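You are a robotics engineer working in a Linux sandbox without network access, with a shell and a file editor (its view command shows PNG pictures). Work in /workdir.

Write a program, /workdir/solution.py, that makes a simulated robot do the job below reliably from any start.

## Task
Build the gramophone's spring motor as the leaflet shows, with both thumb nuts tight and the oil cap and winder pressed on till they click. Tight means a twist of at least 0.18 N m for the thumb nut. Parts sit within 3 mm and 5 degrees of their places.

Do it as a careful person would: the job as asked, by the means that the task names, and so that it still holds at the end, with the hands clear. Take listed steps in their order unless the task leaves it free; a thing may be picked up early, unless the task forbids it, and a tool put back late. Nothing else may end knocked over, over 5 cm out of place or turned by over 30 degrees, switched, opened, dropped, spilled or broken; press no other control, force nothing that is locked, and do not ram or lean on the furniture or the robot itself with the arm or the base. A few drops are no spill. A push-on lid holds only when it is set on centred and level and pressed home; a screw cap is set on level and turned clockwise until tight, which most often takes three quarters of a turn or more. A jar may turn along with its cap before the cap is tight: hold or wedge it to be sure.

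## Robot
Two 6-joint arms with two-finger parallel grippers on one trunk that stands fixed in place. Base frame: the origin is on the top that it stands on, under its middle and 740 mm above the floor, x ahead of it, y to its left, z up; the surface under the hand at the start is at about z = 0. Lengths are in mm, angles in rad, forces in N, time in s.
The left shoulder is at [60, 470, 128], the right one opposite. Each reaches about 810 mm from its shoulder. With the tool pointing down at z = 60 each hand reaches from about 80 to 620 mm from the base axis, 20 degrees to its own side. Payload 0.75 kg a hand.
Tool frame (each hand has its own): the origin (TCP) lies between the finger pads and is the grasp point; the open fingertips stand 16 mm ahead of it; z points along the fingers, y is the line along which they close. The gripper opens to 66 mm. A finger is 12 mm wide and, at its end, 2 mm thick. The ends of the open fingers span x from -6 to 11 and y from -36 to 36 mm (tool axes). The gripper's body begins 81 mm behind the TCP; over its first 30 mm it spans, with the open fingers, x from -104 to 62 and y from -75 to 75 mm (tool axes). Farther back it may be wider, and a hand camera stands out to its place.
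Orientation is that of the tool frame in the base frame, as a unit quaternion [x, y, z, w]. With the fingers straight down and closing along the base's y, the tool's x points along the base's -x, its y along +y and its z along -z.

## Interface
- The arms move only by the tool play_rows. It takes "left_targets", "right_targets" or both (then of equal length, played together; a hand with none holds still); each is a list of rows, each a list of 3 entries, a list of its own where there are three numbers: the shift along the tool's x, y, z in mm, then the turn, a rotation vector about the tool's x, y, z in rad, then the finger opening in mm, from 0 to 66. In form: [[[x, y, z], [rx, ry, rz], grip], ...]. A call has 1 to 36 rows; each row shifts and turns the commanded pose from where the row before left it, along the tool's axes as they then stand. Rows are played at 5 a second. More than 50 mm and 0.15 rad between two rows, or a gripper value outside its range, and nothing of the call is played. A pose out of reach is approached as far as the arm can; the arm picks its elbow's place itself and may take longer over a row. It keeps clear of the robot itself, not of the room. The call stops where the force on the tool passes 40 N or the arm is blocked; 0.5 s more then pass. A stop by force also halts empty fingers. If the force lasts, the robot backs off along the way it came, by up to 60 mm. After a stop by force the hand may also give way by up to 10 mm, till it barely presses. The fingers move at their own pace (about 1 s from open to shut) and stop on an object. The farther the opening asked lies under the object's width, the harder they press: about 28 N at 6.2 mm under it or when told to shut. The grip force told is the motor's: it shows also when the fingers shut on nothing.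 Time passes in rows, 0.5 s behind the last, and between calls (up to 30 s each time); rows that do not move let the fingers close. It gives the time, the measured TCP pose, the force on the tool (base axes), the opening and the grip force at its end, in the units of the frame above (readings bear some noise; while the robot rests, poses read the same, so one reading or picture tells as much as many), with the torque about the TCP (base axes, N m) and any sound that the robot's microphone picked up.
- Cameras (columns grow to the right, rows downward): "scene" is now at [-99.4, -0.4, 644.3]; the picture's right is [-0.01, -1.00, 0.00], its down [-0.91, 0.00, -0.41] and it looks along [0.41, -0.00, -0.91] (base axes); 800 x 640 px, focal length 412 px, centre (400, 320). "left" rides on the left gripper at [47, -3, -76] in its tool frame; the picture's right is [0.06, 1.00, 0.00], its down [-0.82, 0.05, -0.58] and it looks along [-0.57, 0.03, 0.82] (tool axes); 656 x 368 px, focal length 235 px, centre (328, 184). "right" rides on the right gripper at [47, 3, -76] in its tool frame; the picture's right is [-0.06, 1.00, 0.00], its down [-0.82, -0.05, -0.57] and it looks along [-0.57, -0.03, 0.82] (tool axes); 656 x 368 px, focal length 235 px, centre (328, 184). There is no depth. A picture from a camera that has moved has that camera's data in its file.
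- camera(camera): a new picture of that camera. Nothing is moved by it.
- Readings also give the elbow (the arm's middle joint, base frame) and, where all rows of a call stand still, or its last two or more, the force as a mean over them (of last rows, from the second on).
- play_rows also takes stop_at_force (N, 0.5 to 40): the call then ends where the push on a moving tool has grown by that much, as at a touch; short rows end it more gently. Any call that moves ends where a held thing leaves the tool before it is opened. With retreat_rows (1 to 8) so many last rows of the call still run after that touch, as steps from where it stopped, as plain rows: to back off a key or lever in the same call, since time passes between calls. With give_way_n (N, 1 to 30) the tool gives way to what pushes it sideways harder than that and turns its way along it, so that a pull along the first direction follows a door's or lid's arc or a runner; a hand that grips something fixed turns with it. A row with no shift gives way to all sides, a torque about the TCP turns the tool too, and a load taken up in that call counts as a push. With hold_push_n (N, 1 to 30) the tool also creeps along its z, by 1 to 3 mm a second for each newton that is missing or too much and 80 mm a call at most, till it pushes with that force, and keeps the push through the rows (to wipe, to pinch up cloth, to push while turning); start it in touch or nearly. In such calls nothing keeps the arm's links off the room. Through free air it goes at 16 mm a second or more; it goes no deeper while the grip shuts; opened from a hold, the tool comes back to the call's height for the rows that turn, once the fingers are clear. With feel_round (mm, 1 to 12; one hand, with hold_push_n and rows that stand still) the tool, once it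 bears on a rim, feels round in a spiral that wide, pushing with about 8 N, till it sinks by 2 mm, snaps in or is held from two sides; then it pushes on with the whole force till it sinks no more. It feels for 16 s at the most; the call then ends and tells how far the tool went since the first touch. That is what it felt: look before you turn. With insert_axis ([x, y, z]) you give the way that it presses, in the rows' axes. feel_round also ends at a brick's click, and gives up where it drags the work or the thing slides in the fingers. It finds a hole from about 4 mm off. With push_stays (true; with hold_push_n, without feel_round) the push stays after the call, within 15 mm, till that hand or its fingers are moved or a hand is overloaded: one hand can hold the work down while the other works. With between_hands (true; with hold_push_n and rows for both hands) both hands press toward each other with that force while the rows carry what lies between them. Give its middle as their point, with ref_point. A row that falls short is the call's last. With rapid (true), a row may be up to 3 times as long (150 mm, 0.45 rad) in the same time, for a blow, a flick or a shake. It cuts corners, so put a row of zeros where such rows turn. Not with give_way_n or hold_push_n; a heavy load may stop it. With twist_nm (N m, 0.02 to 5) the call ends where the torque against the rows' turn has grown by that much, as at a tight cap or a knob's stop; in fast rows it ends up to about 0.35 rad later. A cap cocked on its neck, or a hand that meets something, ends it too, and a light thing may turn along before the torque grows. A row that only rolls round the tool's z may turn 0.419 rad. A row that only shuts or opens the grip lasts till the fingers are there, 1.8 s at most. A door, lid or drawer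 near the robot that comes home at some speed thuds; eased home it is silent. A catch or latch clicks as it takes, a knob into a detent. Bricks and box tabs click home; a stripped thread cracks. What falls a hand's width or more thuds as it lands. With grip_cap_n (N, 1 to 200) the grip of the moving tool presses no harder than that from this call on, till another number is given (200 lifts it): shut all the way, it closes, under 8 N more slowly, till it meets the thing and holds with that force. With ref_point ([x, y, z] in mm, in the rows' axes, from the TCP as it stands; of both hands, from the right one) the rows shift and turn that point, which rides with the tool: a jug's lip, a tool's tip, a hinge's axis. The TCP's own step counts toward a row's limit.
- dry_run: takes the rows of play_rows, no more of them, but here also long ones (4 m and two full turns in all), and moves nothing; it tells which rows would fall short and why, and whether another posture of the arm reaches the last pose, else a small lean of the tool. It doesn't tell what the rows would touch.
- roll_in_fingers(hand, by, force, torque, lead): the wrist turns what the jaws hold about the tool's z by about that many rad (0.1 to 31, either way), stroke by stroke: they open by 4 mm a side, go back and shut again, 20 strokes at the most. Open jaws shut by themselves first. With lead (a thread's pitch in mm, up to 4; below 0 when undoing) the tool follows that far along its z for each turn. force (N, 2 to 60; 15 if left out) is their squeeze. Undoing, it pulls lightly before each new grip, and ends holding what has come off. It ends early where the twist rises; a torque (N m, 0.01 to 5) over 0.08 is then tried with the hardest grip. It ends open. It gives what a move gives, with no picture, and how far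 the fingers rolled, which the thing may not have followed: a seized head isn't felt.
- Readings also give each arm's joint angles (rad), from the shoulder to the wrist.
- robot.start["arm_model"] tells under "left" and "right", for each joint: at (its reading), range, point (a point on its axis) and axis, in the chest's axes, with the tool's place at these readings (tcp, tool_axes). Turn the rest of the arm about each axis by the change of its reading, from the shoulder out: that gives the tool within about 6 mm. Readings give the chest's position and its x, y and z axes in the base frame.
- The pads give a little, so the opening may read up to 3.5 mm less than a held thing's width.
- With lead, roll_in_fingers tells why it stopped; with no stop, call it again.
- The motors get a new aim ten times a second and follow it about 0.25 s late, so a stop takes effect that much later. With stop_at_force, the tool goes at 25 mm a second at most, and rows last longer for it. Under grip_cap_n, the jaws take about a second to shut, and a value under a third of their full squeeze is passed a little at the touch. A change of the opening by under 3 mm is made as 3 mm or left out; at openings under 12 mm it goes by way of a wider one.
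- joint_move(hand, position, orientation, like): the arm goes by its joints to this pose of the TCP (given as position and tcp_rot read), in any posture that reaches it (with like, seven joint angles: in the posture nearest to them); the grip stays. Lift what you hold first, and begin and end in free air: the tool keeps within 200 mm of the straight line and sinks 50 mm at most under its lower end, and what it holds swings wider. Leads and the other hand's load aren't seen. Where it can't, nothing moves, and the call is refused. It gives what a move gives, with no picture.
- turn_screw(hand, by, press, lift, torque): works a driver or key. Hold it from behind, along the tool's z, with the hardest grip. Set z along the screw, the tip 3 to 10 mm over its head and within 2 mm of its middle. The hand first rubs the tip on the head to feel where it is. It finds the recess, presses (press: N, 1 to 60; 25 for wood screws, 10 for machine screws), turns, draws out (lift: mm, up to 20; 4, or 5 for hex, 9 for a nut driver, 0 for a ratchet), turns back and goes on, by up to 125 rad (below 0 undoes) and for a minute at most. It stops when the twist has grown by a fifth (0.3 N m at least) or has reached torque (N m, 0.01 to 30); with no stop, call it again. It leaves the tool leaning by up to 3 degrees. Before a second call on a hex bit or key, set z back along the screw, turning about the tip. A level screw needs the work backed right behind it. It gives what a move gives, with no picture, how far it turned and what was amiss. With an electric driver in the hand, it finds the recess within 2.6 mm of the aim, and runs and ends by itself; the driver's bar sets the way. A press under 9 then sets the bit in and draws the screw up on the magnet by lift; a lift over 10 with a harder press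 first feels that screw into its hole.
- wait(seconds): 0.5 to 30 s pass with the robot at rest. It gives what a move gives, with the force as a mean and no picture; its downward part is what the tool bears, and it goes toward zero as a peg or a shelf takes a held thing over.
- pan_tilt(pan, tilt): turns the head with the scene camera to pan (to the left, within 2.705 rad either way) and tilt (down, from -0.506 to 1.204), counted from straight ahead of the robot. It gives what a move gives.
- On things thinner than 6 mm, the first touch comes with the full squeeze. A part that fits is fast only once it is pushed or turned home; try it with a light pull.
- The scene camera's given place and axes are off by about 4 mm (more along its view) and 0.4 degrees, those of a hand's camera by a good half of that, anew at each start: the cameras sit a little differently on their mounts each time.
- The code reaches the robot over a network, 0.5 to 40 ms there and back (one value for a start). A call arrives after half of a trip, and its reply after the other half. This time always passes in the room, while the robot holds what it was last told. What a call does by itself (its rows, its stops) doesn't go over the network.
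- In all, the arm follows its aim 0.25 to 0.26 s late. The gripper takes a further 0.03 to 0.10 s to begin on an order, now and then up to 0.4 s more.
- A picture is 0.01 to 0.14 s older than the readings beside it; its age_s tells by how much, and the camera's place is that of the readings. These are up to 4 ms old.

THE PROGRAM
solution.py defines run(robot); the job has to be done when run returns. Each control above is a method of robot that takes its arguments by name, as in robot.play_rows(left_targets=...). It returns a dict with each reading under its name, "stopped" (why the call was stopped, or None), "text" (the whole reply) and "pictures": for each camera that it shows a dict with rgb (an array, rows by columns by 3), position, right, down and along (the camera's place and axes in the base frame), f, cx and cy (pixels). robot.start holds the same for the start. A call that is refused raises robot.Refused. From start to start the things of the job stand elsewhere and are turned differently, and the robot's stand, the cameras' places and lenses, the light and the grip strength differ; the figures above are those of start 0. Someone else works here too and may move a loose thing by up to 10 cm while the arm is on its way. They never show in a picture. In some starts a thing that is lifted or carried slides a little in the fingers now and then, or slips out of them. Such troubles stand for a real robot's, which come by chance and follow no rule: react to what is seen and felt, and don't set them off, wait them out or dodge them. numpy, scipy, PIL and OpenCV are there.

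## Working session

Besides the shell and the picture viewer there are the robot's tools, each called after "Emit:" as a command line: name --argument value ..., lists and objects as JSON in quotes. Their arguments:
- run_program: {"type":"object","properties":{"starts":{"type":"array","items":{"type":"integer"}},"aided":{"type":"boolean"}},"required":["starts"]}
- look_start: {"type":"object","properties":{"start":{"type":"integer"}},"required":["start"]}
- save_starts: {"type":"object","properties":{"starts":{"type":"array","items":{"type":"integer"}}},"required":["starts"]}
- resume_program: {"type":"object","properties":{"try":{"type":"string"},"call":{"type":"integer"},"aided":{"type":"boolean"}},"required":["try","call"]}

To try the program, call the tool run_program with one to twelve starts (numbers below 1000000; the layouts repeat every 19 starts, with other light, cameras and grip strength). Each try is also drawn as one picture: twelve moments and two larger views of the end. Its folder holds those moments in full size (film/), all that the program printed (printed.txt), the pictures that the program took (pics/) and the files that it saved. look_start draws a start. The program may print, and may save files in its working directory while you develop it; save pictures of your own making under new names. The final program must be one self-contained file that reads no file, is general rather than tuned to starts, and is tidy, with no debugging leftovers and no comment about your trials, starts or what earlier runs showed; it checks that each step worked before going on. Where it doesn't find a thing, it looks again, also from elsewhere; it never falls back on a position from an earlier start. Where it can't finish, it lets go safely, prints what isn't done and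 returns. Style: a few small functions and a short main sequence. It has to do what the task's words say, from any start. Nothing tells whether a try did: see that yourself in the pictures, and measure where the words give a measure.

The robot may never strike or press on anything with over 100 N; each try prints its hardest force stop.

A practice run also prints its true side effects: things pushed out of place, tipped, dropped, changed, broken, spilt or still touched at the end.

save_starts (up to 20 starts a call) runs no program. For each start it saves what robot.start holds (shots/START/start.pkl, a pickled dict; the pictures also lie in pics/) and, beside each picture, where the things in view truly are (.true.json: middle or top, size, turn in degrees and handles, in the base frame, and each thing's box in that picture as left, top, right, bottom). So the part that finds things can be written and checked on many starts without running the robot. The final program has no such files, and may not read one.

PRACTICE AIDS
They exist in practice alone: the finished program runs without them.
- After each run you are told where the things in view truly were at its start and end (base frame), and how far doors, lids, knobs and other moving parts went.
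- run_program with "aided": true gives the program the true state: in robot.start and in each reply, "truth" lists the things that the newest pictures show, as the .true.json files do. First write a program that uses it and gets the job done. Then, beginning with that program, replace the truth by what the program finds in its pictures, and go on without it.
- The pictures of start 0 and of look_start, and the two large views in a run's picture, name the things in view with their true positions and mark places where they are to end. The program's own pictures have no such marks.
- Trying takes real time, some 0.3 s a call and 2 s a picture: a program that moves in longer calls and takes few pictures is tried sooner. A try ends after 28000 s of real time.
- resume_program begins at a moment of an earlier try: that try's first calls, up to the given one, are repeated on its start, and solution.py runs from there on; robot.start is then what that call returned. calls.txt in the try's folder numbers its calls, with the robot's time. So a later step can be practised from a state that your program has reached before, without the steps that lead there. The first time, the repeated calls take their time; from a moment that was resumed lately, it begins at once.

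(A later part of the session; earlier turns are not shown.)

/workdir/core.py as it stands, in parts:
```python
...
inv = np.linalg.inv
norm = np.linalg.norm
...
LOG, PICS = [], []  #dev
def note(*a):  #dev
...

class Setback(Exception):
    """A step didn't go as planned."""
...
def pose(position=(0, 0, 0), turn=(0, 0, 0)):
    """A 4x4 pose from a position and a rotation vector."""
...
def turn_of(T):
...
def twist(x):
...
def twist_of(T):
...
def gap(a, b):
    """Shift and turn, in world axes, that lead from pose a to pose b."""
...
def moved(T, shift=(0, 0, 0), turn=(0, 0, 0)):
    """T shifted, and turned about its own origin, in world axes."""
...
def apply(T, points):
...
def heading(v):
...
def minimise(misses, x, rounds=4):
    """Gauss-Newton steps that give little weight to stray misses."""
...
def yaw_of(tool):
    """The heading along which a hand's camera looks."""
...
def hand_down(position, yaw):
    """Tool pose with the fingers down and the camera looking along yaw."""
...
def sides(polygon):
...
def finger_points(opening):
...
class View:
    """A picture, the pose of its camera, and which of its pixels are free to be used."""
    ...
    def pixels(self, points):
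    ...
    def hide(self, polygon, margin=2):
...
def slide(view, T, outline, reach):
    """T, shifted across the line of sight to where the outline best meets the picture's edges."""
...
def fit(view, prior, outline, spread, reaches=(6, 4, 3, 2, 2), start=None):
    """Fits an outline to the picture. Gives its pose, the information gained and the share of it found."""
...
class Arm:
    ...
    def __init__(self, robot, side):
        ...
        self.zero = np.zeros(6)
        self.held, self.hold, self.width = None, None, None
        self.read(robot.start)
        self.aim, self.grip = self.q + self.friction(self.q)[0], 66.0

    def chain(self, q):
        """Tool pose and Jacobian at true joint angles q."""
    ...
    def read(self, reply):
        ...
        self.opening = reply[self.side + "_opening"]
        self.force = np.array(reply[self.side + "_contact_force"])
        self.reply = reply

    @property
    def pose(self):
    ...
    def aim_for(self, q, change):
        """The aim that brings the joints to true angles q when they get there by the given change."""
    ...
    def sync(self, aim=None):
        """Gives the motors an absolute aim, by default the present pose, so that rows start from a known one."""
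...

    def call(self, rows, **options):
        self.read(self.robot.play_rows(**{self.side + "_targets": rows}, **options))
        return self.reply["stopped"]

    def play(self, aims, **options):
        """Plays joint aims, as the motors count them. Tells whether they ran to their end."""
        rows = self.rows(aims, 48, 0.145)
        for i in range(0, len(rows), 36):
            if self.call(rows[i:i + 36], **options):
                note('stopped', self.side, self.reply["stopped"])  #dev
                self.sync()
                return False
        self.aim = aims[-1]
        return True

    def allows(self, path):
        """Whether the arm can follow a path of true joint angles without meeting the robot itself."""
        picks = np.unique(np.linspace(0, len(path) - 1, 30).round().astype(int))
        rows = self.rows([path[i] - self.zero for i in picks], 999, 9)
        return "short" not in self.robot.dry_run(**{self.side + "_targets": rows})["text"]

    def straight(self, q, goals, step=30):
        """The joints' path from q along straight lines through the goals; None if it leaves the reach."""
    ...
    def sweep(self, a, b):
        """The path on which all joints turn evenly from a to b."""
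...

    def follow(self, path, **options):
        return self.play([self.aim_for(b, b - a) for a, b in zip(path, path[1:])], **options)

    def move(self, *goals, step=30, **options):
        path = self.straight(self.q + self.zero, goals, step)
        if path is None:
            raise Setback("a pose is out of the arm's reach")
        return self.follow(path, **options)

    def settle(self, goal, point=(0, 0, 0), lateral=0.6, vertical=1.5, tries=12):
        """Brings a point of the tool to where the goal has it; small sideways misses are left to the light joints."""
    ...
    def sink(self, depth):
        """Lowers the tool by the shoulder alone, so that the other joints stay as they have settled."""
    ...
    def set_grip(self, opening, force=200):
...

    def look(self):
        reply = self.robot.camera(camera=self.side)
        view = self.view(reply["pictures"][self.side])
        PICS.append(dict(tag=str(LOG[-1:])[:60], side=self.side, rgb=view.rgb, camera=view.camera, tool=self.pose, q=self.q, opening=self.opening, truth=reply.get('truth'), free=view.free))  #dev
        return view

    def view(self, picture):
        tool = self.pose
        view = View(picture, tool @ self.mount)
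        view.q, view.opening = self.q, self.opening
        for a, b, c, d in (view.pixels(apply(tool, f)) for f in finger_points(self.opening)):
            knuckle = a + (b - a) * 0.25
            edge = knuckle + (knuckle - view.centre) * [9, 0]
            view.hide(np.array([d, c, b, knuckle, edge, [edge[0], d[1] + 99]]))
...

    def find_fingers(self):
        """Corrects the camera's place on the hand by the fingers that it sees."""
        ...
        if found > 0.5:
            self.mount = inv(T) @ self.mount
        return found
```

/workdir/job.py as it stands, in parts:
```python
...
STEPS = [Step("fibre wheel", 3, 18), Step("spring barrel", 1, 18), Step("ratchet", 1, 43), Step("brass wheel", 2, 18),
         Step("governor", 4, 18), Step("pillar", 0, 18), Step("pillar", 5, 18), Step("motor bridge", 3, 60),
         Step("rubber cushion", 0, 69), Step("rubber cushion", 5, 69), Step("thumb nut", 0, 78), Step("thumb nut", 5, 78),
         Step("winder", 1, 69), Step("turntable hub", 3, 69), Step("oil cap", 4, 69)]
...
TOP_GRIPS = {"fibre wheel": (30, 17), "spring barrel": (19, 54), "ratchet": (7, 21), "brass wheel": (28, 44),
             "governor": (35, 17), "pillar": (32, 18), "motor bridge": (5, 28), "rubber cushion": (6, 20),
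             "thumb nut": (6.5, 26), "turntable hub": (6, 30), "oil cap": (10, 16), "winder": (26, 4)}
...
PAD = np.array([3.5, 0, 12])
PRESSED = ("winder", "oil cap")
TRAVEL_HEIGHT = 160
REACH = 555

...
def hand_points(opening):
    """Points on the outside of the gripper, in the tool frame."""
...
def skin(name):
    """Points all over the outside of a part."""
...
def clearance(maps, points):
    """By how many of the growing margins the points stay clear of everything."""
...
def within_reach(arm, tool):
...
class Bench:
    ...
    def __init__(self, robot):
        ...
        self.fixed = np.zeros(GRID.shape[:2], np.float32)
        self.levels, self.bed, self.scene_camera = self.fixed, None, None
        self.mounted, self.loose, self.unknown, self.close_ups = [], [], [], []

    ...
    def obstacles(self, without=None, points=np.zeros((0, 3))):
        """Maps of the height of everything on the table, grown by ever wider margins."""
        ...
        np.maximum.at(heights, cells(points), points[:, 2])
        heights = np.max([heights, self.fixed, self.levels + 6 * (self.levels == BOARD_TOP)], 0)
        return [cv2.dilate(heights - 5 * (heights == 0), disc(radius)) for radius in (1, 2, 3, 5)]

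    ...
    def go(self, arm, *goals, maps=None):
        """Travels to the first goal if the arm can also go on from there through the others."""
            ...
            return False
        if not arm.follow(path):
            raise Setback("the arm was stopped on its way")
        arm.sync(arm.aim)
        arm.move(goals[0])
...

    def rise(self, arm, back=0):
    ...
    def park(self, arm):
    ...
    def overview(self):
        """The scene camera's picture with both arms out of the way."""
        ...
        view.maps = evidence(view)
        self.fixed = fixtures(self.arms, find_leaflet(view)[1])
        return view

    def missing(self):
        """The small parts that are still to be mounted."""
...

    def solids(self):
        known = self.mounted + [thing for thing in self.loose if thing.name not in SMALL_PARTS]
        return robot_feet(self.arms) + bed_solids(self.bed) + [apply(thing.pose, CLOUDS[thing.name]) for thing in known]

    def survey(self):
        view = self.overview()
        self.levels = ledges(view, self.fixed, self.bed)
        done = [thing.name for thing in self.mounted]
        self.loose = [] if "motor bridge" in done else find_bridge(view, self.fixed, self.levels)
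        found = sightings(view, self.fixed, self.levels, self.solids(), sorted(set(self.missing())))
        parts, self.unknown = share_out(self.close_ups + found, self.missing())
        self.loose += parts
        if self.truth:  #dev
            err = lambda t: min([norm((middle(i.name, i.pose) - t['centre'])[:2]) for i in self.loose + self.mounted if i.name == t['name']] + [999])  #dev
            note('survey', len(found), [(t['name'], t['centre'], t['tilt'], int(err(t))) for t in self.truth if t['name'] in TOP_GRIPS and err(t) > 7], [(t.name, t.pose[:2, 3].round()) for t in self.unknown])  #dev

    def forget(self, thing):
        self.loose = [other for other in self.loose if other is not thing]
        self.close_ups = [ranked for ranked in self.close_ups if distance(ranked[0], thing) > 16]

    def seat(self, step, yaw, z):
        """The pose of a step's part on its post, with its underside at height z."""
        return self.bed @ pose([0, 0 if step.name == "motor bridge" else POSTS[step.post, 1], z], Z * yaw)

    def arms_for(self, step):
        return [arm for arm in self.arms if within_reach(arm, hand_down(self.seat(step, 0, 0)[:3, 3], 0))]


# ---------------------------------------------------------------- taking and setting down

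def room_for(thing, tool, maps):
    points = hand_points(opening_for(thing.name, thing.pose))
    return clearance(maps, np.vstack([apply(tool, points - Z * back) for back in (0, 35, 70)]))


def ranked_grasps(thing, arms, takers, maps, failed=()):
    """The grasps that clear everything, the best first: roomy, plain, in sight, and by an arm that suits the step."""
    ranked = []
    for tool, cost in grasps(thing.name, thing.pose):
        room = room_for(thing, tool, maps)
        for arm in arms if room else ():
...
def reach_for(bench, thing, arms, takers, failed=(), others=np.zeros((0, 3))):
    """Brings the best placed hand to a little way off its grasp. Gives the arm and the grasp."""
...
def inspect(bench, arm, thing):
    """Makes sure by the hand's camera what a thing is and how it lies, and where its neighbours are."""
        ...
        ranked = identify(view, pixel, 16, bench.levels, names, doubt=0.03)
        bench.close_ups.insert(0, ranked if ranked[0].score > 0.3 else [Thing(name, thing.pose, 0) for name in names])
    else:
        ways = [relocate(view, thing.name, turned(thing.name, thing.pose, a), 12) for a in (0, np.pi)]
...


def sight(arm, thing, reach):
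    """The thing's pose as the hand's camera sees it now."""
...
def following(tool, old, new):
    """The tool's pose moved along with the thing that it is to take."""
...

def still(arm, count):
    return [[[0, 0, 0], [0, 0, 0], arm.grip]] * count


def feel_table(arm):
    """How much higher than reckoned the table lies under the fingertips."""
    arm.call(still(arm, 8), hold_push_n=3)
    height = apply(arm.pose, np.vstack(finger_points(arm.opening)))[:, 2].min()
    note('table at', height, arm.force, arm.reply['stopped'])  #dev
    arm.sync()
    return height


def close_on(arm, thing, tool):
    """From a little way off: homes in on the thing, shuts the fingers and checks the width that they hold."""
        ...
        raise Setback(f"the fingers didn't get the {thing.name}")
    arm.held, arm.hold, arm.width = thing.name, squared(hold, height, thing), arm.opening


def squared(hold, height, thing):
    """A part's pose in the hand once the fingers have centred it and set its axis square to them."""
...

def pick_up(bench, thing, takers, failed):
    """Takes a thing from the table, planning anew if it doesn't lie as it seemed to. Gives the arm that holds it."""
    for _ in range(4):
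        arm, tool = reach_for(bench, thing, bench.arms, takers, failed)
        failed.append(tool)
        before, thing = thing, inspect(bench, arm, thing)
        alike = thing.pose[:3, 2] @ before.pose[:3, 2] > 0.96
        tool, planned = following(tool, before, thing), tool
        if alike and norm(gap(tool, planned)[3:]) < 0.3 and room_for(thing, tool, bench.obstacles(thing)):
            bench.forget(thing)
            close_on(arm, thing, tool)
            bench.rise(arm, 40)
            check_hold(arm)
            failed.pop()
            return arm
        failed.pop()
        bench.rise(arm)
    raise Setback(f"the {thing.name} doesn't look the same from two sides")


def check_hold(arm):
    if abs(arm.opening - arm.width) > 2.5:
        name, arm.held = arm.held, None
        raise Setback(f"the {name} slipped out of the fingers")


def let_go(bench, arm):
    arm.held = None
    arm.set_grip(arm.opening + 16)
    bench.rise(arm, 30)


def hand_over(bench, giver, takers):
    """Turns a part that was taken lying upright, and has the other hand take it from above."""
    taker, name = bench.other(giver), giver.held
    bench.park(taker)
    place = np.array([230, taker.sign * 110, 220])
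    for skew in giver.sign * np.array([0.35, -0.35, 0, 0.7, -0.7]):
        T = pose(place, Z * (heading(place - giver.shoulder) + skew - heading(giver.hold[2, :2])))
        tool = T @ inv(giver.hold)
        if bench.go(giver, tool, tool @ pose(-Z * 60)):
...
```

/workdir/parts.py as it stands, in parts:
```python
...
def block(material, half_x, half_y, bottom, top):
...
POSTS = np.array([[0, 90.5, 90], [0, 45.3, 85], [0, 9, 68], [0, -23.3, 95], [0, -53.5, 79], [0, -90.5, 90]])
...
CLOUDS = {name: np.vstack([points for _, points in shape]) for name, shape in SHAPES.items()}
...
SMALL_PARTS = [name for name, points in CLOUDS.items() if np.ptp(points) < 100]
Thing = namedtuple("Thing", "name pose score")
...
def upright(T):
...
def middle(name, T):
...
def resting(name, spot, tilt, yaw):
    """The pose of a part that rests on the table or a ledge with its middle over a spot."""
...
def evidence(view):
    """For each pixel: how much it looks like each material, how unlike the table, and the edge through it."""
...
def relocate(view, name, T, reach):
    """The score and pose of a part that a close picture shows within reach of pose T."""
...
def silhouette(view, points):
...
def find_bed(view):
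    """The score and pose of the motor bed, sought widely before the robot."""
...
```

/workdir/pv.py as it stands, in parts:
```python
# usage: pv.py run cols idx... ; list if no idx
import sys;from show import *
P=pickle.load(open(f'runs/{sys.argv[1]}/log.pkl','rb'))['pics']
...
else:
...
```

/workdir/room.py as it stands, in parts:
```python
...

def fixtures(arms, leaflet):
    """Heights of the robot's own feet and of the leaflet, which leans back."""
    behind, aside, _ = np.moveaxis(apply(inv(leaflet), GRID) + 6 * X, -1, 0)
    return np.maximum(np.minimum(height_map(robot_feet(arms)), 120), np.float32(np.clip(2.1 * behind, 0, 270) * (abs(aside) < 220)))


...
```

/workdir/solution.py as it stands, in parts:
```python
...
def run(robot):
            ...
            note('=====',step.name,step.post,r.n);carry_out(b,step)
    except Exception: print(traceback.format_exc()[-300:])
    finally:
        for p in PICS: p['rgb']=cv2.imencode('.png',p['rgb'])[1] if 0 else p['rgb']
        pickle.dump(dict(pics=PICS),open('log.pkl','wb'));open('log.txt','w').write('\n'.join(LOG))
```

View /workdir/w/m.png

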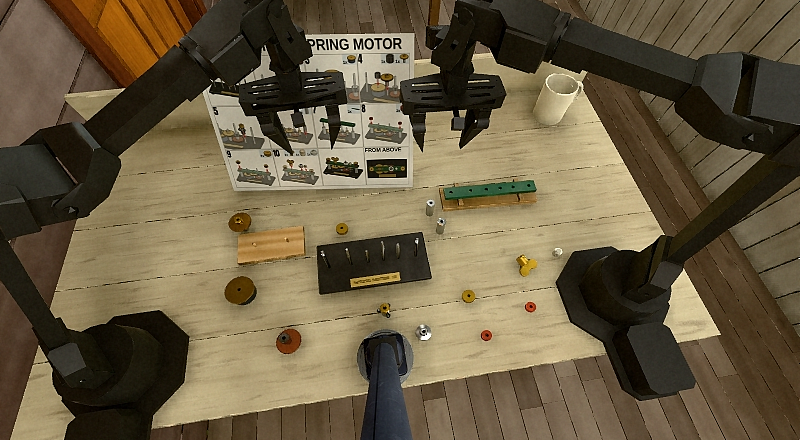

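```bash
cd /workdir && cp job.py w/job_ctx3.py && python - <<'E'
s=open('core.py').read()
def rep(a,b):
    global s
    assert s.count(a)==1,a
    s=s.replace(a,b)
rep('''        self.held, self.hold, self.width = None, None, None
''','''        self.held, self.hold, self.width, self.rest = None, None, None, None
        self.sounds = ""
''')
rep('''        self.force = np.array(reply[self.side + "_contact_force"])
        self.reply = reply
''','''        self.sounds += str(reply.get("heard") or "")
        self.force = np.array(reply[self.side + "_contact_force"])  #dev
        self.reply = reply  #dev
        if reply.get("heard"): note('HEARD', reply["heard"])  #dev
''')
a=s.index("    def call(self");b=s.index("    def allows")
s=s[:a]+'''    def call(self, rows, **options):
        """Plays rows. Gives why they were stopped, if they were."""
        reply = self.robot.play_rows(**{self.side + "_targets": rows}, **options)
        self.read(reply)
        return reply["stopped"]

    def play(self, aims, **options):
        """Plays joint aims, as the motors count them."""
        rows = self.rows(aims, 48, 0.145)
        for i in range(0, len(rows), 36):
            stopped = self.call(rows[i:i + 36], **options)
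            if stopped:
                self.sync()
                raise Setback(stopped)
        self.aim = aims[-1]

    def push(self, force, seconds, **options):
        """Lets the tool creep along its fingers until it presses with a force."""
        self.call([[[0, 0, 0], [0, 0, 0], self.grip]] * int(5 * seconds), hold_push_n=force, **options)
        note('   push', force, self.pose[:3, 3], self.force, str(self.reply['stopped'])[30:90])  #dev

'''+s[b:]
rep('''    def follow(self, path, **options):
        return self.play([self.aim_for(b, b - a) for a, b in zip(path, path[1:])], **options)

    def move(self, *goals, step=30, **options):
        path = self.straight(self.q + self.zero, goals, step)
        if path is None:
            raise Setback("a pose is out of the arm's reach")
        return self.follow(path, **options)
''','''    def follow(self, path):
        self.play([self.aim_for(b, b - a) for a, b in zip(path, path[1:])])

    def move(self, goal, step=30):
        path = self.straight(self.q + self.zero, [goal], step)
        if path is None:
            raise Setback("a pose is out of the arm's reach")
        self.follow(path)
''')
a=s.index("    def look(self");b=s.index("    def find_fingers")
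s=s[:a]+'''    def look(self):
        """The hand camera's picture, without the fingers."""
        reply, tool = self.robot.camera(camera=self.side), self.pose
        view = View(reply["pictures"][self.side], tool @ self.mount)
        for a, b, c, d in (view.pixels(apply(tool, f)) for f in finger_points(self.opening)):
            knuckle = a + (b - a) * 0.25
            edge = knuckle + (knuckle - view.centre) * [9, 0]
            view.hide(np.array([d, c, b, knuckle, edge, [edge[0], d[1] + 99]]))
        PICS.append(dict(tag=str(LOG[-1:])[:60], side=self.side, rgb=view.rgb, camera=view.camera, tool=self.pose, q=self.q, opening=self.opening, truth=reply.get('truth'), free=view.free.copy(), hold=self.hold, held=self.held))  #dev
        LOG.append(f'   #{len(PICS) - 1}')  #dev
        return view

'''+s[b:]
rep('''            self.mount = inv(T) @ self.mount
        return found''','''            self.mount = inv(T) @ self.mount
        note('fingers', found, T[:3, 3])  #dev''')
open('core.py','w').write(s)
E
cat > calib.py <<'E'
from core import *

# ---------------------------------------------------------------- calibration

def sight_bed(view, bed, reach):
    """The bed as one picture shows it: its pose before the camera, and how well that is known."""
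    spread = np.array([30, 30, 15, 0.08, 0.08, 0.1]) * max(reach, 6) / 40
    yaws = (0, -0.06, 0.06) if reach > 20 else (0,)
    starts = [slide(view, moved(bed, turn=Z * yaw), bed_outline, reach) for yaw in yaws] if reach else [bed]
    reaches = (12, 8, 6, 4, 3, 2, 2) if reach else (4, 3, 2, 2)
    T, information, found = max((fit(view, bed, bed_outline, spread, reaches, s) for s in starts), key=lambda f: f[2])
    noise = np.diag([0.3, 0.3, 0.3, 0.002, 0.002, 0.002]) ** 2
    weight = np.linalg.cholesky(inv(inv(information + 1e-6 * np.eye(6)) + noise)).T
    return inv(view.camera) @ T, weight * (found > 0.55)


class Calibration:
    """Solves for the bed's place, the joints' zero errors and the hand cameras' mounts from pictures of the bed."""

    SPREAD = np.r_[4, 4, 0.01, np.tile([0.015, 0.015, 0.015, 0.04, 0.04, 0.05, 0.6, 0.6, 0.8, 0.004, 0.004, 0.004], 2)]

    def __init__(self, arms, bed):
        self.arms, self.guess, self.bed = arms, bed, bed
        self.mounts = [arm.mount for arm in arms]
        self.shots, self.sights, self.x = [], [], np.zeros(len(self.SPREAD))

    def unpack(self, x):
        x = x * self.SPREAD
        errors = zip(self.arms, self.mounts, x[3:].reshape(2, -1))
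        return moved(self.guess, [x[0], x[1], 0], Z * x[2]), {arm: (e[:6], mount @ twist(e[6:])) for arm, mount, e in errors}

    def misses(self, x):
        bed, errors = self.unpack(x)
        return np.concatenate([x] + [weight @ twist_of(inv(arm.chain(q + errors[arm][0])[0] @ errors[arm][1] @ seen) @ bed)
                                     for (arm, q, _), (seen, weight) in zip(self.shots, self.sights)])

    def solve(self, rounds):
        self.x = minimise(self.misses, self.x, rounds)
        self.bed, errors = self.unpack(self.x)
        for arm in self.arms:
            arm.zero, arm.mount = errors[arm]

    def count(self, arm):
        """How many of an arm's pictures showed the bed."""
        return sum(weight.any() for (other, _, _), (_, weight) in zip(self.shots, self.sights) if other is arm)

    def add(self, arm):
        view = arm.look()
        self.sights.append(sight_bed(view, self.bed, 40 if self.count(arm) < 2 else 15))
        self.shots.append((arm, arm.q, view))
        self.solve(2)

    def polish(self):
        for arm, q, view in self.shots:
            view.camera = arm.chain(q + arm.zero)[0] @ arm.mount
        self.sights = [sight_bed(view, self.bed, 0) for _, _, view in self.shots]
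        self.solve(3)
E
python - <<'E'
s=open('/workdir/job.py').read()
def rep(a,b):
    global s
    assert s.count(a)==1,a
    s=s.replace(a,b)
rep('PRESSED = ("winder", "oil cap")\n','')
rep("self.levels + 6 * (self.levels == BOARD_TOP)","np.where(self.levels == BOARD_TOP, REST_TOP, self.levels)")
rep('''        self.levels, self.bed, self.scene_camera = self.fixed, None, None
''','''        self.levels, self.bed, self.scene_camera, self.feet = self.fixed, None, None, robot_feet(self.arms)
''')
rep('''        if not arm.follow(path):
            raise Setback("the arm was stopped on its way")
''','''        arm.follow(path)
''')
rep("fixtures(self.arms, find_leaflet(view)[1])","fixtures(self.feet, find_leaflet(view)[1])")
a=s.index("    def solids(self");b=s.index("    def seat(self")
s=s[:a]+'''    def solids(self):
        """The large things and the mounted parts, which aren't to be mistaken for loose ones."""
        rests = [apply(thing.pose, block("wood", 108, 25, -thing.pose[2, 3], 9)[1])
                 for thing in self.loose if thing.name == "motor bridge"]
        return self.feet + bed_solids(self.bed) + rests + [apply(thing.pose, CLOUDS[thing.name]) for thing in self.mounted]

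    def fit_bed(self, view, spread, start=None):
        """The bed's pose by its edges, and the share of them found."""
        free = view.free.copy()
        for thing in self.mounted:
            view.hide(silhouette(view, apply(thing.pose, CLOUDS[thing.name]))[:, 0])
        bed, _, found = fit(view, self.bed if start is None else start, bed_outline, spread)
        view.free = free
        return bed, found

    def follow_bed(self, view):
        """Keeps up with the bed if it has been shifted."""
        level = [10, 10, 0.01, 1e-4, 1e-4, 0.1]
        bed, found = self.fit_bed(view, level)
        if found < 0.6:
            bed, found = self.fit_bed(view, level, find_bed(view)[1])
        if found > 0.6 and norm(twist_of(inv(bed) @ self.bed) * [1, 1, 0, 0, 0, 100]) > 3:
            note('BED MOVED', gap(self.bed, bed), found)  #dev
            self.mounted = [thing._replace(pose=bed @ inv(self.bed) @ thing.pose) for thing in self.mounted]
            self.bed = bed

    def spot_parts(self, view):
        return sightings(view, self.fixed, self.levels, self.solids(), sorted(set(self.missing())))

    def survey(self):
        """Takes stock of the loose parts. What a hand's camera has seen of a spot counts before the scene camera's view."""
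        view = self.overview()
        self.follow_bed(view)
        self.levels = ledges(view, self.fixed, self.bed)
        mounted = [thing.name for thing in self.mounted]
        self.loose = [] if "motor bridge" in mounted else find_bridge(view, self.fixed, self.levels)
        found = self.spot_parts(view)
        parts, self.unknown = share_out(self.close_ups + found, self.missing())
        self.loose += parts
        if self.truth:  #dev
            off = self.feet[0].mean(0) * [1, 1, 0]  #dev
            err = lambda t: min([norm((middle(i.name, i.pose) - t['centre'] - off)[:2]) for i in self.loose + self.mounted if i.name == t['name']] + [999])  #dev
            note('survey', len(found), [(t['name'], t['centre'], t['tilt'], int(err(t))) for t in self.truth if t['name'] in TOP_GRIPS and err(t) > 15], [(t.name, t.pose[:2, 3].round()) for t in self.unknown])  #dev

    def forget(self, thing):
        self.loose = [other for other in self.loose if other is not thing]
        self.close_ups = [ranked for ranked in self.close_ups if distance(ranked[0], thing) > 16]

    def rule_out(self, thing):
        """Notes that there is no part where one seemed to be."""
        self.forget(thing)
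        self.close_ups.insert(0, [Thing(name, thing.pose, 0) for name in SMALL_PARTS])

'''+s[b:]
rep('''        bench.close_ups.insert(0, ranked if ranked[0].score > 0.3 else [Thing(name, thing.pose, 0) for name in names])
''','''        if ranked[0].score > 0.3:
            bench.close_ups.insert(0, ranked)
        else:
            bench.rule_out(thing)
''')
a=s.index("def still(arm");b=s.index("def close_on")
s=s[:a]+'''def feel_table(arm):
    """How much higher than reckoned the table lies under the fingertips."""
    arm.push(3, 1.6)
    height = apply(arm.pose, np.vstack(finger_points(arm.opening)))[:, 2].min()
    note('table at', height)  #dev
    arm.sync()
    return height


'''+s[b:]
rep('''    arm.held, arm.hold, arm.width = thing.name, squared(hold, height, thing), arm.opening
''','''    arm.held, arm.hold, arm.width = thing.name, squared(hold, height, thing), arm.opening
    arm.rest = resting(thing.name, np.zeros(3), 0 if upright(thing.pose) else np.degrees(np.arccos(thing.pose[2, 2])), 0)
''')
a=s.index("def pick_up(")
s=s[:a]+'''def pick_up(bench, thing, takers, failed):
    """Takes a thing from the table, planning anew if it doesn't lie as it seemed to. Gives the arm that holds it."""
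    for _ in range(4):
        arm, planned = reach_for(bench, thing, bench.arms, takers, failed)
        before, thing = thing, inspect(bench, arm, thing)
        tool = following(planned, before, thing)
        alike = thing.pose[:3, 2] @ before.pose[:3, 2] > 0.96 and norm(gap(tool, planned)[3:]) < 0.3
        if alike and room_for(thing, tool, bench.obstacles(thing)):
            bench.forget(thing)
            failed.append(tool)
            close_on(arm, thing, tool)
            failed.pop()
            bench.rise(arm, 40)
            check_hold(arm)
            return arm
        bench.rise(arm)
    raise Setback(f"the {thing.name} doesn't look the same from two sides")


def holds(arm):
    return arm.held and abs(arm.opening - arm.width) < 2.5


def check_hold(arm):
    if not holds(arm):
        raise Setback(f"the {arm.held} slipped out of the fingers")


def let_go(bench, arm):
    arm.held = None
    arm.set_grip(arm.opening + 16)
    bench.rise(arm, 30)


def present(bench, giver):
    """Holds a part that was taken lying upright before the other hand."""
    place = np.array([230, -giver.sign * 110, 220])
    for skew in giver.sign * np.array([0.35, -0.35, 0, 0.7, -0.7]):
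        tool = pose(place, Z * (heading(place - giver.shoulder) + skew - heading(giver.hold[2, :2]))) @ inv(giver.hold)
        if bench.go(giver, tool, tool @ pose(-Z * 60)):
            giver.settle(tool, lateral=5, vertical=5)
            return check_hold(giver)
    raise Setback("the hands can't meet")


def hand_over(bench, giver, takers):
    """Has the other hand take a part that was taken lying from above. Gives that hand's arm."""
    taker = bench.other(giver)
    bench.park(taker)
    present(bench, giver)
    fingers = np.vstack([hand_points(giver.opening) + shift for shift in (0, 2 * X, 3 * Z)])
    thing = Thing(giver.held, giver.pose @ giver.hold, 1)
    _, tool = reach_for(bench, thing, [taker], takers, others=apply(giver.pose, fingers))
    seen = sight(taker, thing, 15)
    close_on(taker, seen, following(tool, thing, seen))
    giver.held = None
    giver.set_grip(giver.opening + 20)
    giver.move(giver.pose @ pose(-Z * 60), step=15)
    bench.park(giver)
    check_hold(taker)
    return taker


def resting_places(bench, arm, takers):
    """Poses in which the held part can be set down on the table for one of the takers, the best first."""
    maps, hand = bench.obstacles(), hand_points(min(66, arm.opening + 16))
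    free = cv2.distanceTransform(np.uint8(maps[0] < 0), cv2.DIST_L2, 5) * CELL
    spots = [spot for spot in GRID[::5, ::5].reshape(-1, 3) if 100 < spot[0] < 350 and abs(spot[1]) < 300
             and any(within_reach(taker, hand_down(spot, 0)) for taker in takers)]
    spots.sort(key=lambda spot: (norm(spot - bench.bed[:3, 3]) + abs(spot[1])) / 15 - min(free[cells(spot)], 45))
    for spot in spots:
        for turn in (0, 0.5, -0.5, 1, -1, 1.3, -1.3, 1.57, -1.57, 1.9, -1.9, 2.3, -2.3):
            T = pose(spot, Z * (heading(spot - arm.shoulder) + turn - yaw_of(arm.rest @ inv(arm.hold)))) @ arm.rest
            tool = T @ inv(arm.hold)
            if within_reach(arm, tool) and clearance(maps, apply(T, skin(arm.held))) > 3 and clearance(maps, apply(tool, hand)) > 2:
                later = ranked_grasps(Thing(arm.held, T, 1), takers, takers, maps)
                if later and (later[0][1][2, 2] < -0.99 or not upright(T)):
                    yield T


def set_aside(bench, arm, takers):
    """Sets the held part down on the table, where one of the takers can get it."""
    for T in resting_places(bench, arm, takers):
        thing, tool = Thing(arm.held, T, 1), T @ inv(arm.hold)
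        if bench.go(arm, moved(tool, Z * 25), tool):
            note('set aside', arm.held, T[:3, 3])  #dev
            check_hold(arm)
            arm.settle(moved(tool, Z * 12), lateral=4, vertical=4)
            arm.move(moved(tool, -Z * 5), step=4)
            note('   down', (arm.pose @ arm.hold)[:3, 3], arm.force)  #dev
            arm.sync()
            bench.forget(thing)
            bench.loose.append(thing)
            return let_go(bench, arm)
    raise Setback(f"there is no room to set the {arm.held} down")


def empty_hands(bench):
    """Brings both hands up, with nothing left in them."""
    for arm in sorted(bench.arms, key=lambda arm: bool(holds(arm))):
        arm.sync()
        if holds(arm):
            bench.rise(arm, 30)
            set_aside(bench, arm, bench.arms)
        else:
            arm.held = None
            bench.rise(arm, 30 * (arm.pose[2, 3] < TRAVEL_HEIGHT - 10 or holds(bench.other(arm)) is True))
        bench.park(arm)


# ---------------------------------------------------------------- mounting

def true_hold(arm):  #dev
    m = middle(arm.held, arm.pose @ arm.hold)  #dev
    ts = [t for t in PICS[-1]['truth'] or [] if t['name'] == arm.held]  #dev
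    return min([(np.round(t['centre'] - m).tolist(), t['tilt']) for t in ts], key=lambda e: norm(e[0]), default=None)  #dev
def where(tag, arm, post):  #dev
    note(tag, gap(post, arm.pose @ arm.hold) * [1, 1, 1, 57, 57, 57], 'F', arm.force, arm.opening)  #dev
def over(arm, post, z):
    """The tool's pose that has the held part on the axis of a post, with its underside at height z."""
    return moved(post, Z * z) @ inv(arm.hold)


def height_of(arm):
    return (arm.pose @ arm.hold)[2, 3]


def line_up(bench, arm, step):
    """Carries the held part over its post. Gives the pose of the post's foot, as this hand's camera has it."""
    bridge, top = step.name == "motor bridge", POSTS[step.post, 2]
    posts = [bench.seat(step, yaw, 0) for yaw in ([np.pi / 2] if bridge else [np.pi / 2, -np.pi / 2])]
    posts.sort(key=lambda post: -arm.sign * over(arm, post, 0)[1, 0])
    post = next((p for p in posts if bench.go(arm, over(arm, p, top + 14), over(arm, p, step.seat))), None)
    if post is None:
        raise Setback("there is no way to the post")
    check_hold(arm)
    view = arm.look()
    score, T = relocate(view, step.name, arm.pose @ arm.hold, 8)
    note('in hand', score, twist_of(inv(arm.pose) @ T @ inv(arm.hold)) * [1, 1, 1, 57, 57, 57], true_hold(arm))  #dev
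    if bridge and score > 0.3:
        arm.hold = inv(arm.pose) @ T
    view.hide(silhouette(view, apply(T, CLOUDS[step.name]))[:, 0])
    bed, found = bench.fit_bed(view, [4, 4, 3, 0.01, 0.01, 0.02])
    shift = apply(bed, POSTS[step.post]) - apply(bench.bed, POSTS[step.post])
    note('bed', found, shift, np.degrees(gap(bench.bed, bed)[5]))  #dev
    if found < 0.5:
        raise Setback("the motor bed isn't where it was seen")
    return moved(post, shift * [1, 1, 0], Z * gap(bench.bed, bed)[5])


def feel_way(arm):
    arm.push(4, 0.4, feel_round=5)
    arm.sync()
    check_hold(arm)


def thread(arm, post, top):
    """Gets the post's tip into the held part's hole."""
    for _ in range(2):
        arm.move(over(arm, post, top + 4), step=5)
        arm.settle(over(arm, post, top + 4), arm.hold[:3, 3])
        where('near', arm, post)  #dev
        arm.sink(height_of(arm) - top + 9)
        where('sunk', arm, post)  #dev
        if height_of(arm) > top - 5:
            feel_way(arm)
            where('felt', arm, post)  #dev
        if height_of(arm) < top - 4:
            return
    raise Setback(f"the {arm.held} doesn't go onto its post")


def lower(arm, post, seat):
    """Lowers the held part along its post in stages, feeling for the way where it is held up."""
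    for _ in range(6):
        goal = max(height_of(arm) - 25, seat - 3)
        arm.move(over(arm, post, goal), step=8)
        where('lowered', arm, post)  #dev
        if height_of(arm) > goal + 7:
            arm.sync()
            feel_way(arm)
        elif goal < seat:
            break
    arm.sync()
    return True


def tighten(arm, post, seat):
    """Runs the held nut down its thread until it resists twice running. Tells whether it is tight."""
    z, resisted = height_of(arm), 0
    for _ in range(10):
        reply = arm.robot.roll_in_fingers(hand=arm.side, by=20, force=15, torque=NUT_TORQUE, lead=PITCH)
        arm.read(reply)
        note('rolled', height_of(arm), reply[arm.side + '_wrist_torque'], reply['fingers rolled'], reply['strokes'], reply['stopped'])  #dev
        rolled = abs(reply["fingers rolled"])
        resisted = 1 + resisted * (rolled < 1.5) if "twist" in (reply["stopped"] or "") else 0
        z = max(seat, z - PITCH * rolled / (2 * np.pi))
        arm.grip = 42.0
        arm.sync()
        if resisted == 2:
            return True
        arm.move(moved(arm.pose, gap(arm.pose @ arm.hold, moved(post, Z * z))[:3]))
        arm.follow(arm.sweep(arm.q + arm.zero, arm.solve(over(arm, post, z))))
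        arm.settle(over(arm, post, z), arm.hold[:3, 3], lateral=1.0)
    return False


def press(arm, post, seat):
    """Presses the held part home, harder each time, and at last with the fingertips. Tells whether it snapped."""
    lower(arm, post, seat)
    for force in (14, 22, 30):
        if "snap" not in arm.sounds:
            arm.push(force, 2.4)
    arm.sync()
    if "snap" not in arm.sounds:
        tip = moved(post, Z * (seat + PRESS_POINTS[arm.held])) @ pose(turn=turn_of(inv(arm.hold))) @ pose([-4, 0, -16])
        arm.set_grip(arm.opening + 16)
        arm.move(moved(tip, Z * 12), step=10)
        arm.set_grip(0)
        arm.settle(moved(tip, Z * 5), PAD)
        for force in (5, 20, 32):
            if "snap" not in arm.sounds:
                arm.push(force, 2.4)
        arm.sync()
        arm.move(moved(tip, Z * 12), step=10)
    return "snap" in arm.sounds


def mount(bench, arm, step):
    """Puts the held part on its post and checks that it is there. Tells whether it could also be made fast."""
    post, arm.sounds = line_up(bench, arm, step), ""
    thread(arm, post, POSTS[step.post, 2])
    finish = tighten if step.name == "thumb nut" else press if step.name in PRESS_POINTS else lower
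    fast = finish(arm, post, step.seat)
    let_go(bench, arm)
    seat = moved(post, Z * step.seat)
    score, T = relocate(arm.look(), step.name, seat, 5)
    note('mounted', step.name, score, gap(seat, T)[:2], [(t['centre'], t['tilt']) for t in PICS[-1]['truth'] or [] if t['name'] == step.name and norm(t['centre'] - seat[:3, 3]) < 60])  #dev
    if score < 0.28:
        raise Setback(f"the {step.name} isn't on its post")
    bench.mounted.append(Thing(step.name, seat, 1))
    return fast


# ---------------------------------------------------------------- the job

def calibrate(bench):
    """Calibrates both arms and their cameras by looking at the bed from many sides."""
    calibration = Calibration(bench.arms, bench.bed)
    for arm in bench.arms:
        nearer = 0.6 * max(0, -arm.sign * bench.bed[1, 3])
        for x, y, z, yaw, pitch in BED_VIEWS:
            place = bench.bed[:3, 3] + [x, arm.sign * (y + nearer), z]
            if bench.go(arm, hand_down(place, arm.sign * yaw) @ pose(turn=-Y * pitch)):
                calibration.add(arm)
                bench.rise(arm)
        bench.park(arm)
    calibration.polish()
    calibration.polish()
    note('calib', [calibration.count(a) for a in bench.arms], np.std(calibration.misses(calibration.x)), twist_of(calibration.bed) * [1, 1, 1, 57, 57, 57])  #dev
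    if min(calibration.count(arm) for arm in bench.arms) < 4:
        raise Setback("the hands' cameras can't make out the motor bed")
    return calibration.bed


def prepare(bench):
    """Finds the bed, and calibrates both arms and all three cameras by it."""
    for arm in bench.arms:
        arm.sync()
        bench.park(arm)
        arm.find_fingers()
    view = bench.overview()
    bench.bed = find_bed(view)[1]
    seen, _ = bench.fit_bed(view, [5, 5, 2, 0.002, 0.002, 0.01])
    bench.bed = calibrate(bench)
    bench.scene_camera = bench.bed @ inv(seen) @ view.camera
    bench.feet = [foot + gap(seen, bench.bed)[:3] * [1, 1, 0] for foot in bench.feet]
    note('scene', gap(seen, bench.bed) * [1, 1, 1, 57, 57, 57])  #dev


def peer_at(bench, spot):
    """Has the nearer hand's camera take stock of the parts around a spot on the table."""
    for arm in sorted(bench.arms, key=lambda arm: norm(spot - arm.shoulder)):
        for yaw in heading(spot - arm.shoulder) + np.array([0, 0.8, -0.8, 1.6, -1.6]):
            tool = hand_down(spot + Z * 170, yaw) @ pose(-Z * 0 + 0, Y * 0.25)
            if bench.go(arm, moved(tool, pose(turn=Z * yaw)[:3, 0] * -40)):
                view = arm.look()
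                view.maps = evidence(view)
                found = [ranked for ranked in bench.spot_parts(view) if ranked[0].score > 0.5]
                note('peer', spot, [(r[0].name, r[0].pose[:3, 3].round(), round(r[0].score, 2)) for r in found], [t['centre'] for t in PICS[-1]['truth'] or [] if t['name'] == STEPS[len(bench.mounted)].name])  #dev
                bench.close_ups = found + bench.close_ups
                bench.park(arm)
                return [ranked[0].name for ranked in found]
    return []


def find(bench, step):
    """The loose part for a step. If the scene camera doesn't show it, the hands' cameras search the table."""
    for spots in [], SEARCH_SPOTS:
        any(step.name in peer_at(bench, np.array([x, y, 0.0])) for x, y in spots)
        bench.survey()
        things = [thing for thing in bench.loose if thing.name == step.name]
        if things:
            return max(things, key=lambda t: t.pose[1, 3] * np.sign(POSTS[step.post, 1]) + 1000 * min(t.score, 0.4))
    bench.close_ups = []
    raise Setback(f"the {step.name} is nowhere to be seen")


def make_room(bench, thing):
    """For a thing that no hand can get at: checks that it is really there, and moves its nearest neighbour away."""
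    neighbours = [other for other in bench.loose if other is not thing and other.name in SMALL_PARTS]
    if thing.score < 0.5 and thing.name in SMALL_PARTS:
        bench.rule_out(thing)
        peer_at(bench, middle(thing.name, thing.pose) * [1, 1, 0])
        return
    for other in sorted(neighbours, key=lambda other: distance(other, thing)):
        if distance(other, thing) < 70 and ranked_grasps(other, bench.arms, bench.arms, bench.obstacles(other)):
            return set_aside(bench, pick_up(bench, other, bench.arms, []), bench.arms)


def carry_out(bench, step):
    """Fetches a step's part and mounts it, starting over after each setback."""
    failed, trouble = [], "it kept having to be taken anew"
    for _ in range(10):
        try:
            thing, takers = find(bench, step), bench.arms_for(step)
            if not ranked_grasps(thing, bench.arms, takers, bench.obstacles(thing)):
                note('NO ROOM', thing.name, thing.pose[:3, 3], thing.score)  #dev
                make_room(bench, thing)
                continue
            arm = pick_up(bench, thing, takers, failed)
            if not upright(arm.rest):
                arm = hand_over(bench, arm, takers)
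            if arm not in takers or arm.hold[2, 2] > -0.99:
                set_aside(bench, arm, takers)
            elif mount(bench, arm, step):
                return
            else:
                trouble = "it couldn't be made fast"
                break
        except Setback as setback:
            note('SETBACK', setback); print('SETBACK', step.name, setback)  #dev
            trouble = setback
            empty_hands(bench)
    raise Setback(f"{step.name} on post {step.post + 1}: {trouble}")
'''
rep("TRAVEL_HEIGHT = 160\n",'''PRESS_POINTS = {"winder": 33.5, "oil cap": 17}
NUT_TORQUE, PITCH = 0.26, 1.0
BED_VIEWS = [(0, 60, 190, 0, 0), (-30, 50, 170, -0.7, 0), (0, 75, 150, -1.57, 0), (30, 60, 150, -2.4, 0),
             (0, 20, 135, -1.57, 0), (-20, 200, 100, -1.3, 0), (0, 170, 120, -1.57, 0.5)]
SEARCH_SPOTS = [(x, side * y) for y in (70, 270) for x in (300, 110) for side in (1, -1)]
TRAVEL_HEIGHT = 160
''')
rep("@ pose(-Z * 0 + 0, Y * 0.25)","@ pose(turn=Y * 0.25)")
rep("return arm.held and abs(arm.opening - arm.width) < 2.5","return bool(arm.held and abs(arm.opening - arm.width) < 2.5)")
rep("key=lambda arm: bool(holds(arm))","key=holds")
rep("holds(bench.other(arm)) is True","holds(bench.other(arm))")
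open('/workdir/job.py','w').write(s)
s=open('/workdir/room.py').read()
rep("def fixtures(arms, leaflet):","def fixtures(feet, leaflet):")
rep("height_map(robot_feet(arms))","height_map(feet)")
open('/workdir/room.py','w').write(s)
E
python - <<'E'
import sys;sys.path.insert(0,'/workdir')
from job import *
# direction checks
T=hand_down([0,0,170],0)@pose(turn=Y*0.25);print('tool z',T[:3,2].round(2),'tool x',T[:3,0].round(2))
T=hand_down([0,0,170],-np.pi/2);print('yaw -90: T[1,0]',T[1,0].round(2),'T[0,1]',T[0,1].round(2))
E
```

```text
tool z [-0.25  0.   -0.97] tool x [-0.97  0.    0.25]
yaw -90: T[1,0] 1.0 T[0,1] 1.0
```

```bash
cd /workdir && python - <<'E'
s=open('job.py').read()
s=s.replace("        arm.move(moved(arm.pose, gap(arm.pose @ arm.hold, moved(post, Z * z))[:3]))\n","")
open('job.py','w').write(s)
s=open('solution.py').read()
s=s.replace("        for p in PICS: p['rgb']=cv2.imencode('.png',p['rgb'])[1] if 0 else p['rgb']\n","")
s=s.replace("    except Exception: print(traceback.format_exc()[-300:])","        for a in b.arms: b.park(a)\n    except Exception: print(traceback.format_exc()[-250:]);note(traceback.format_exc())")
open('solution.py','w').write(s)
E
python -m pyflakes job.py 2>/dev/null | grep -v "may be undefined\|import \*" | head; python -c "import job"
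```

```text
(no output)
```

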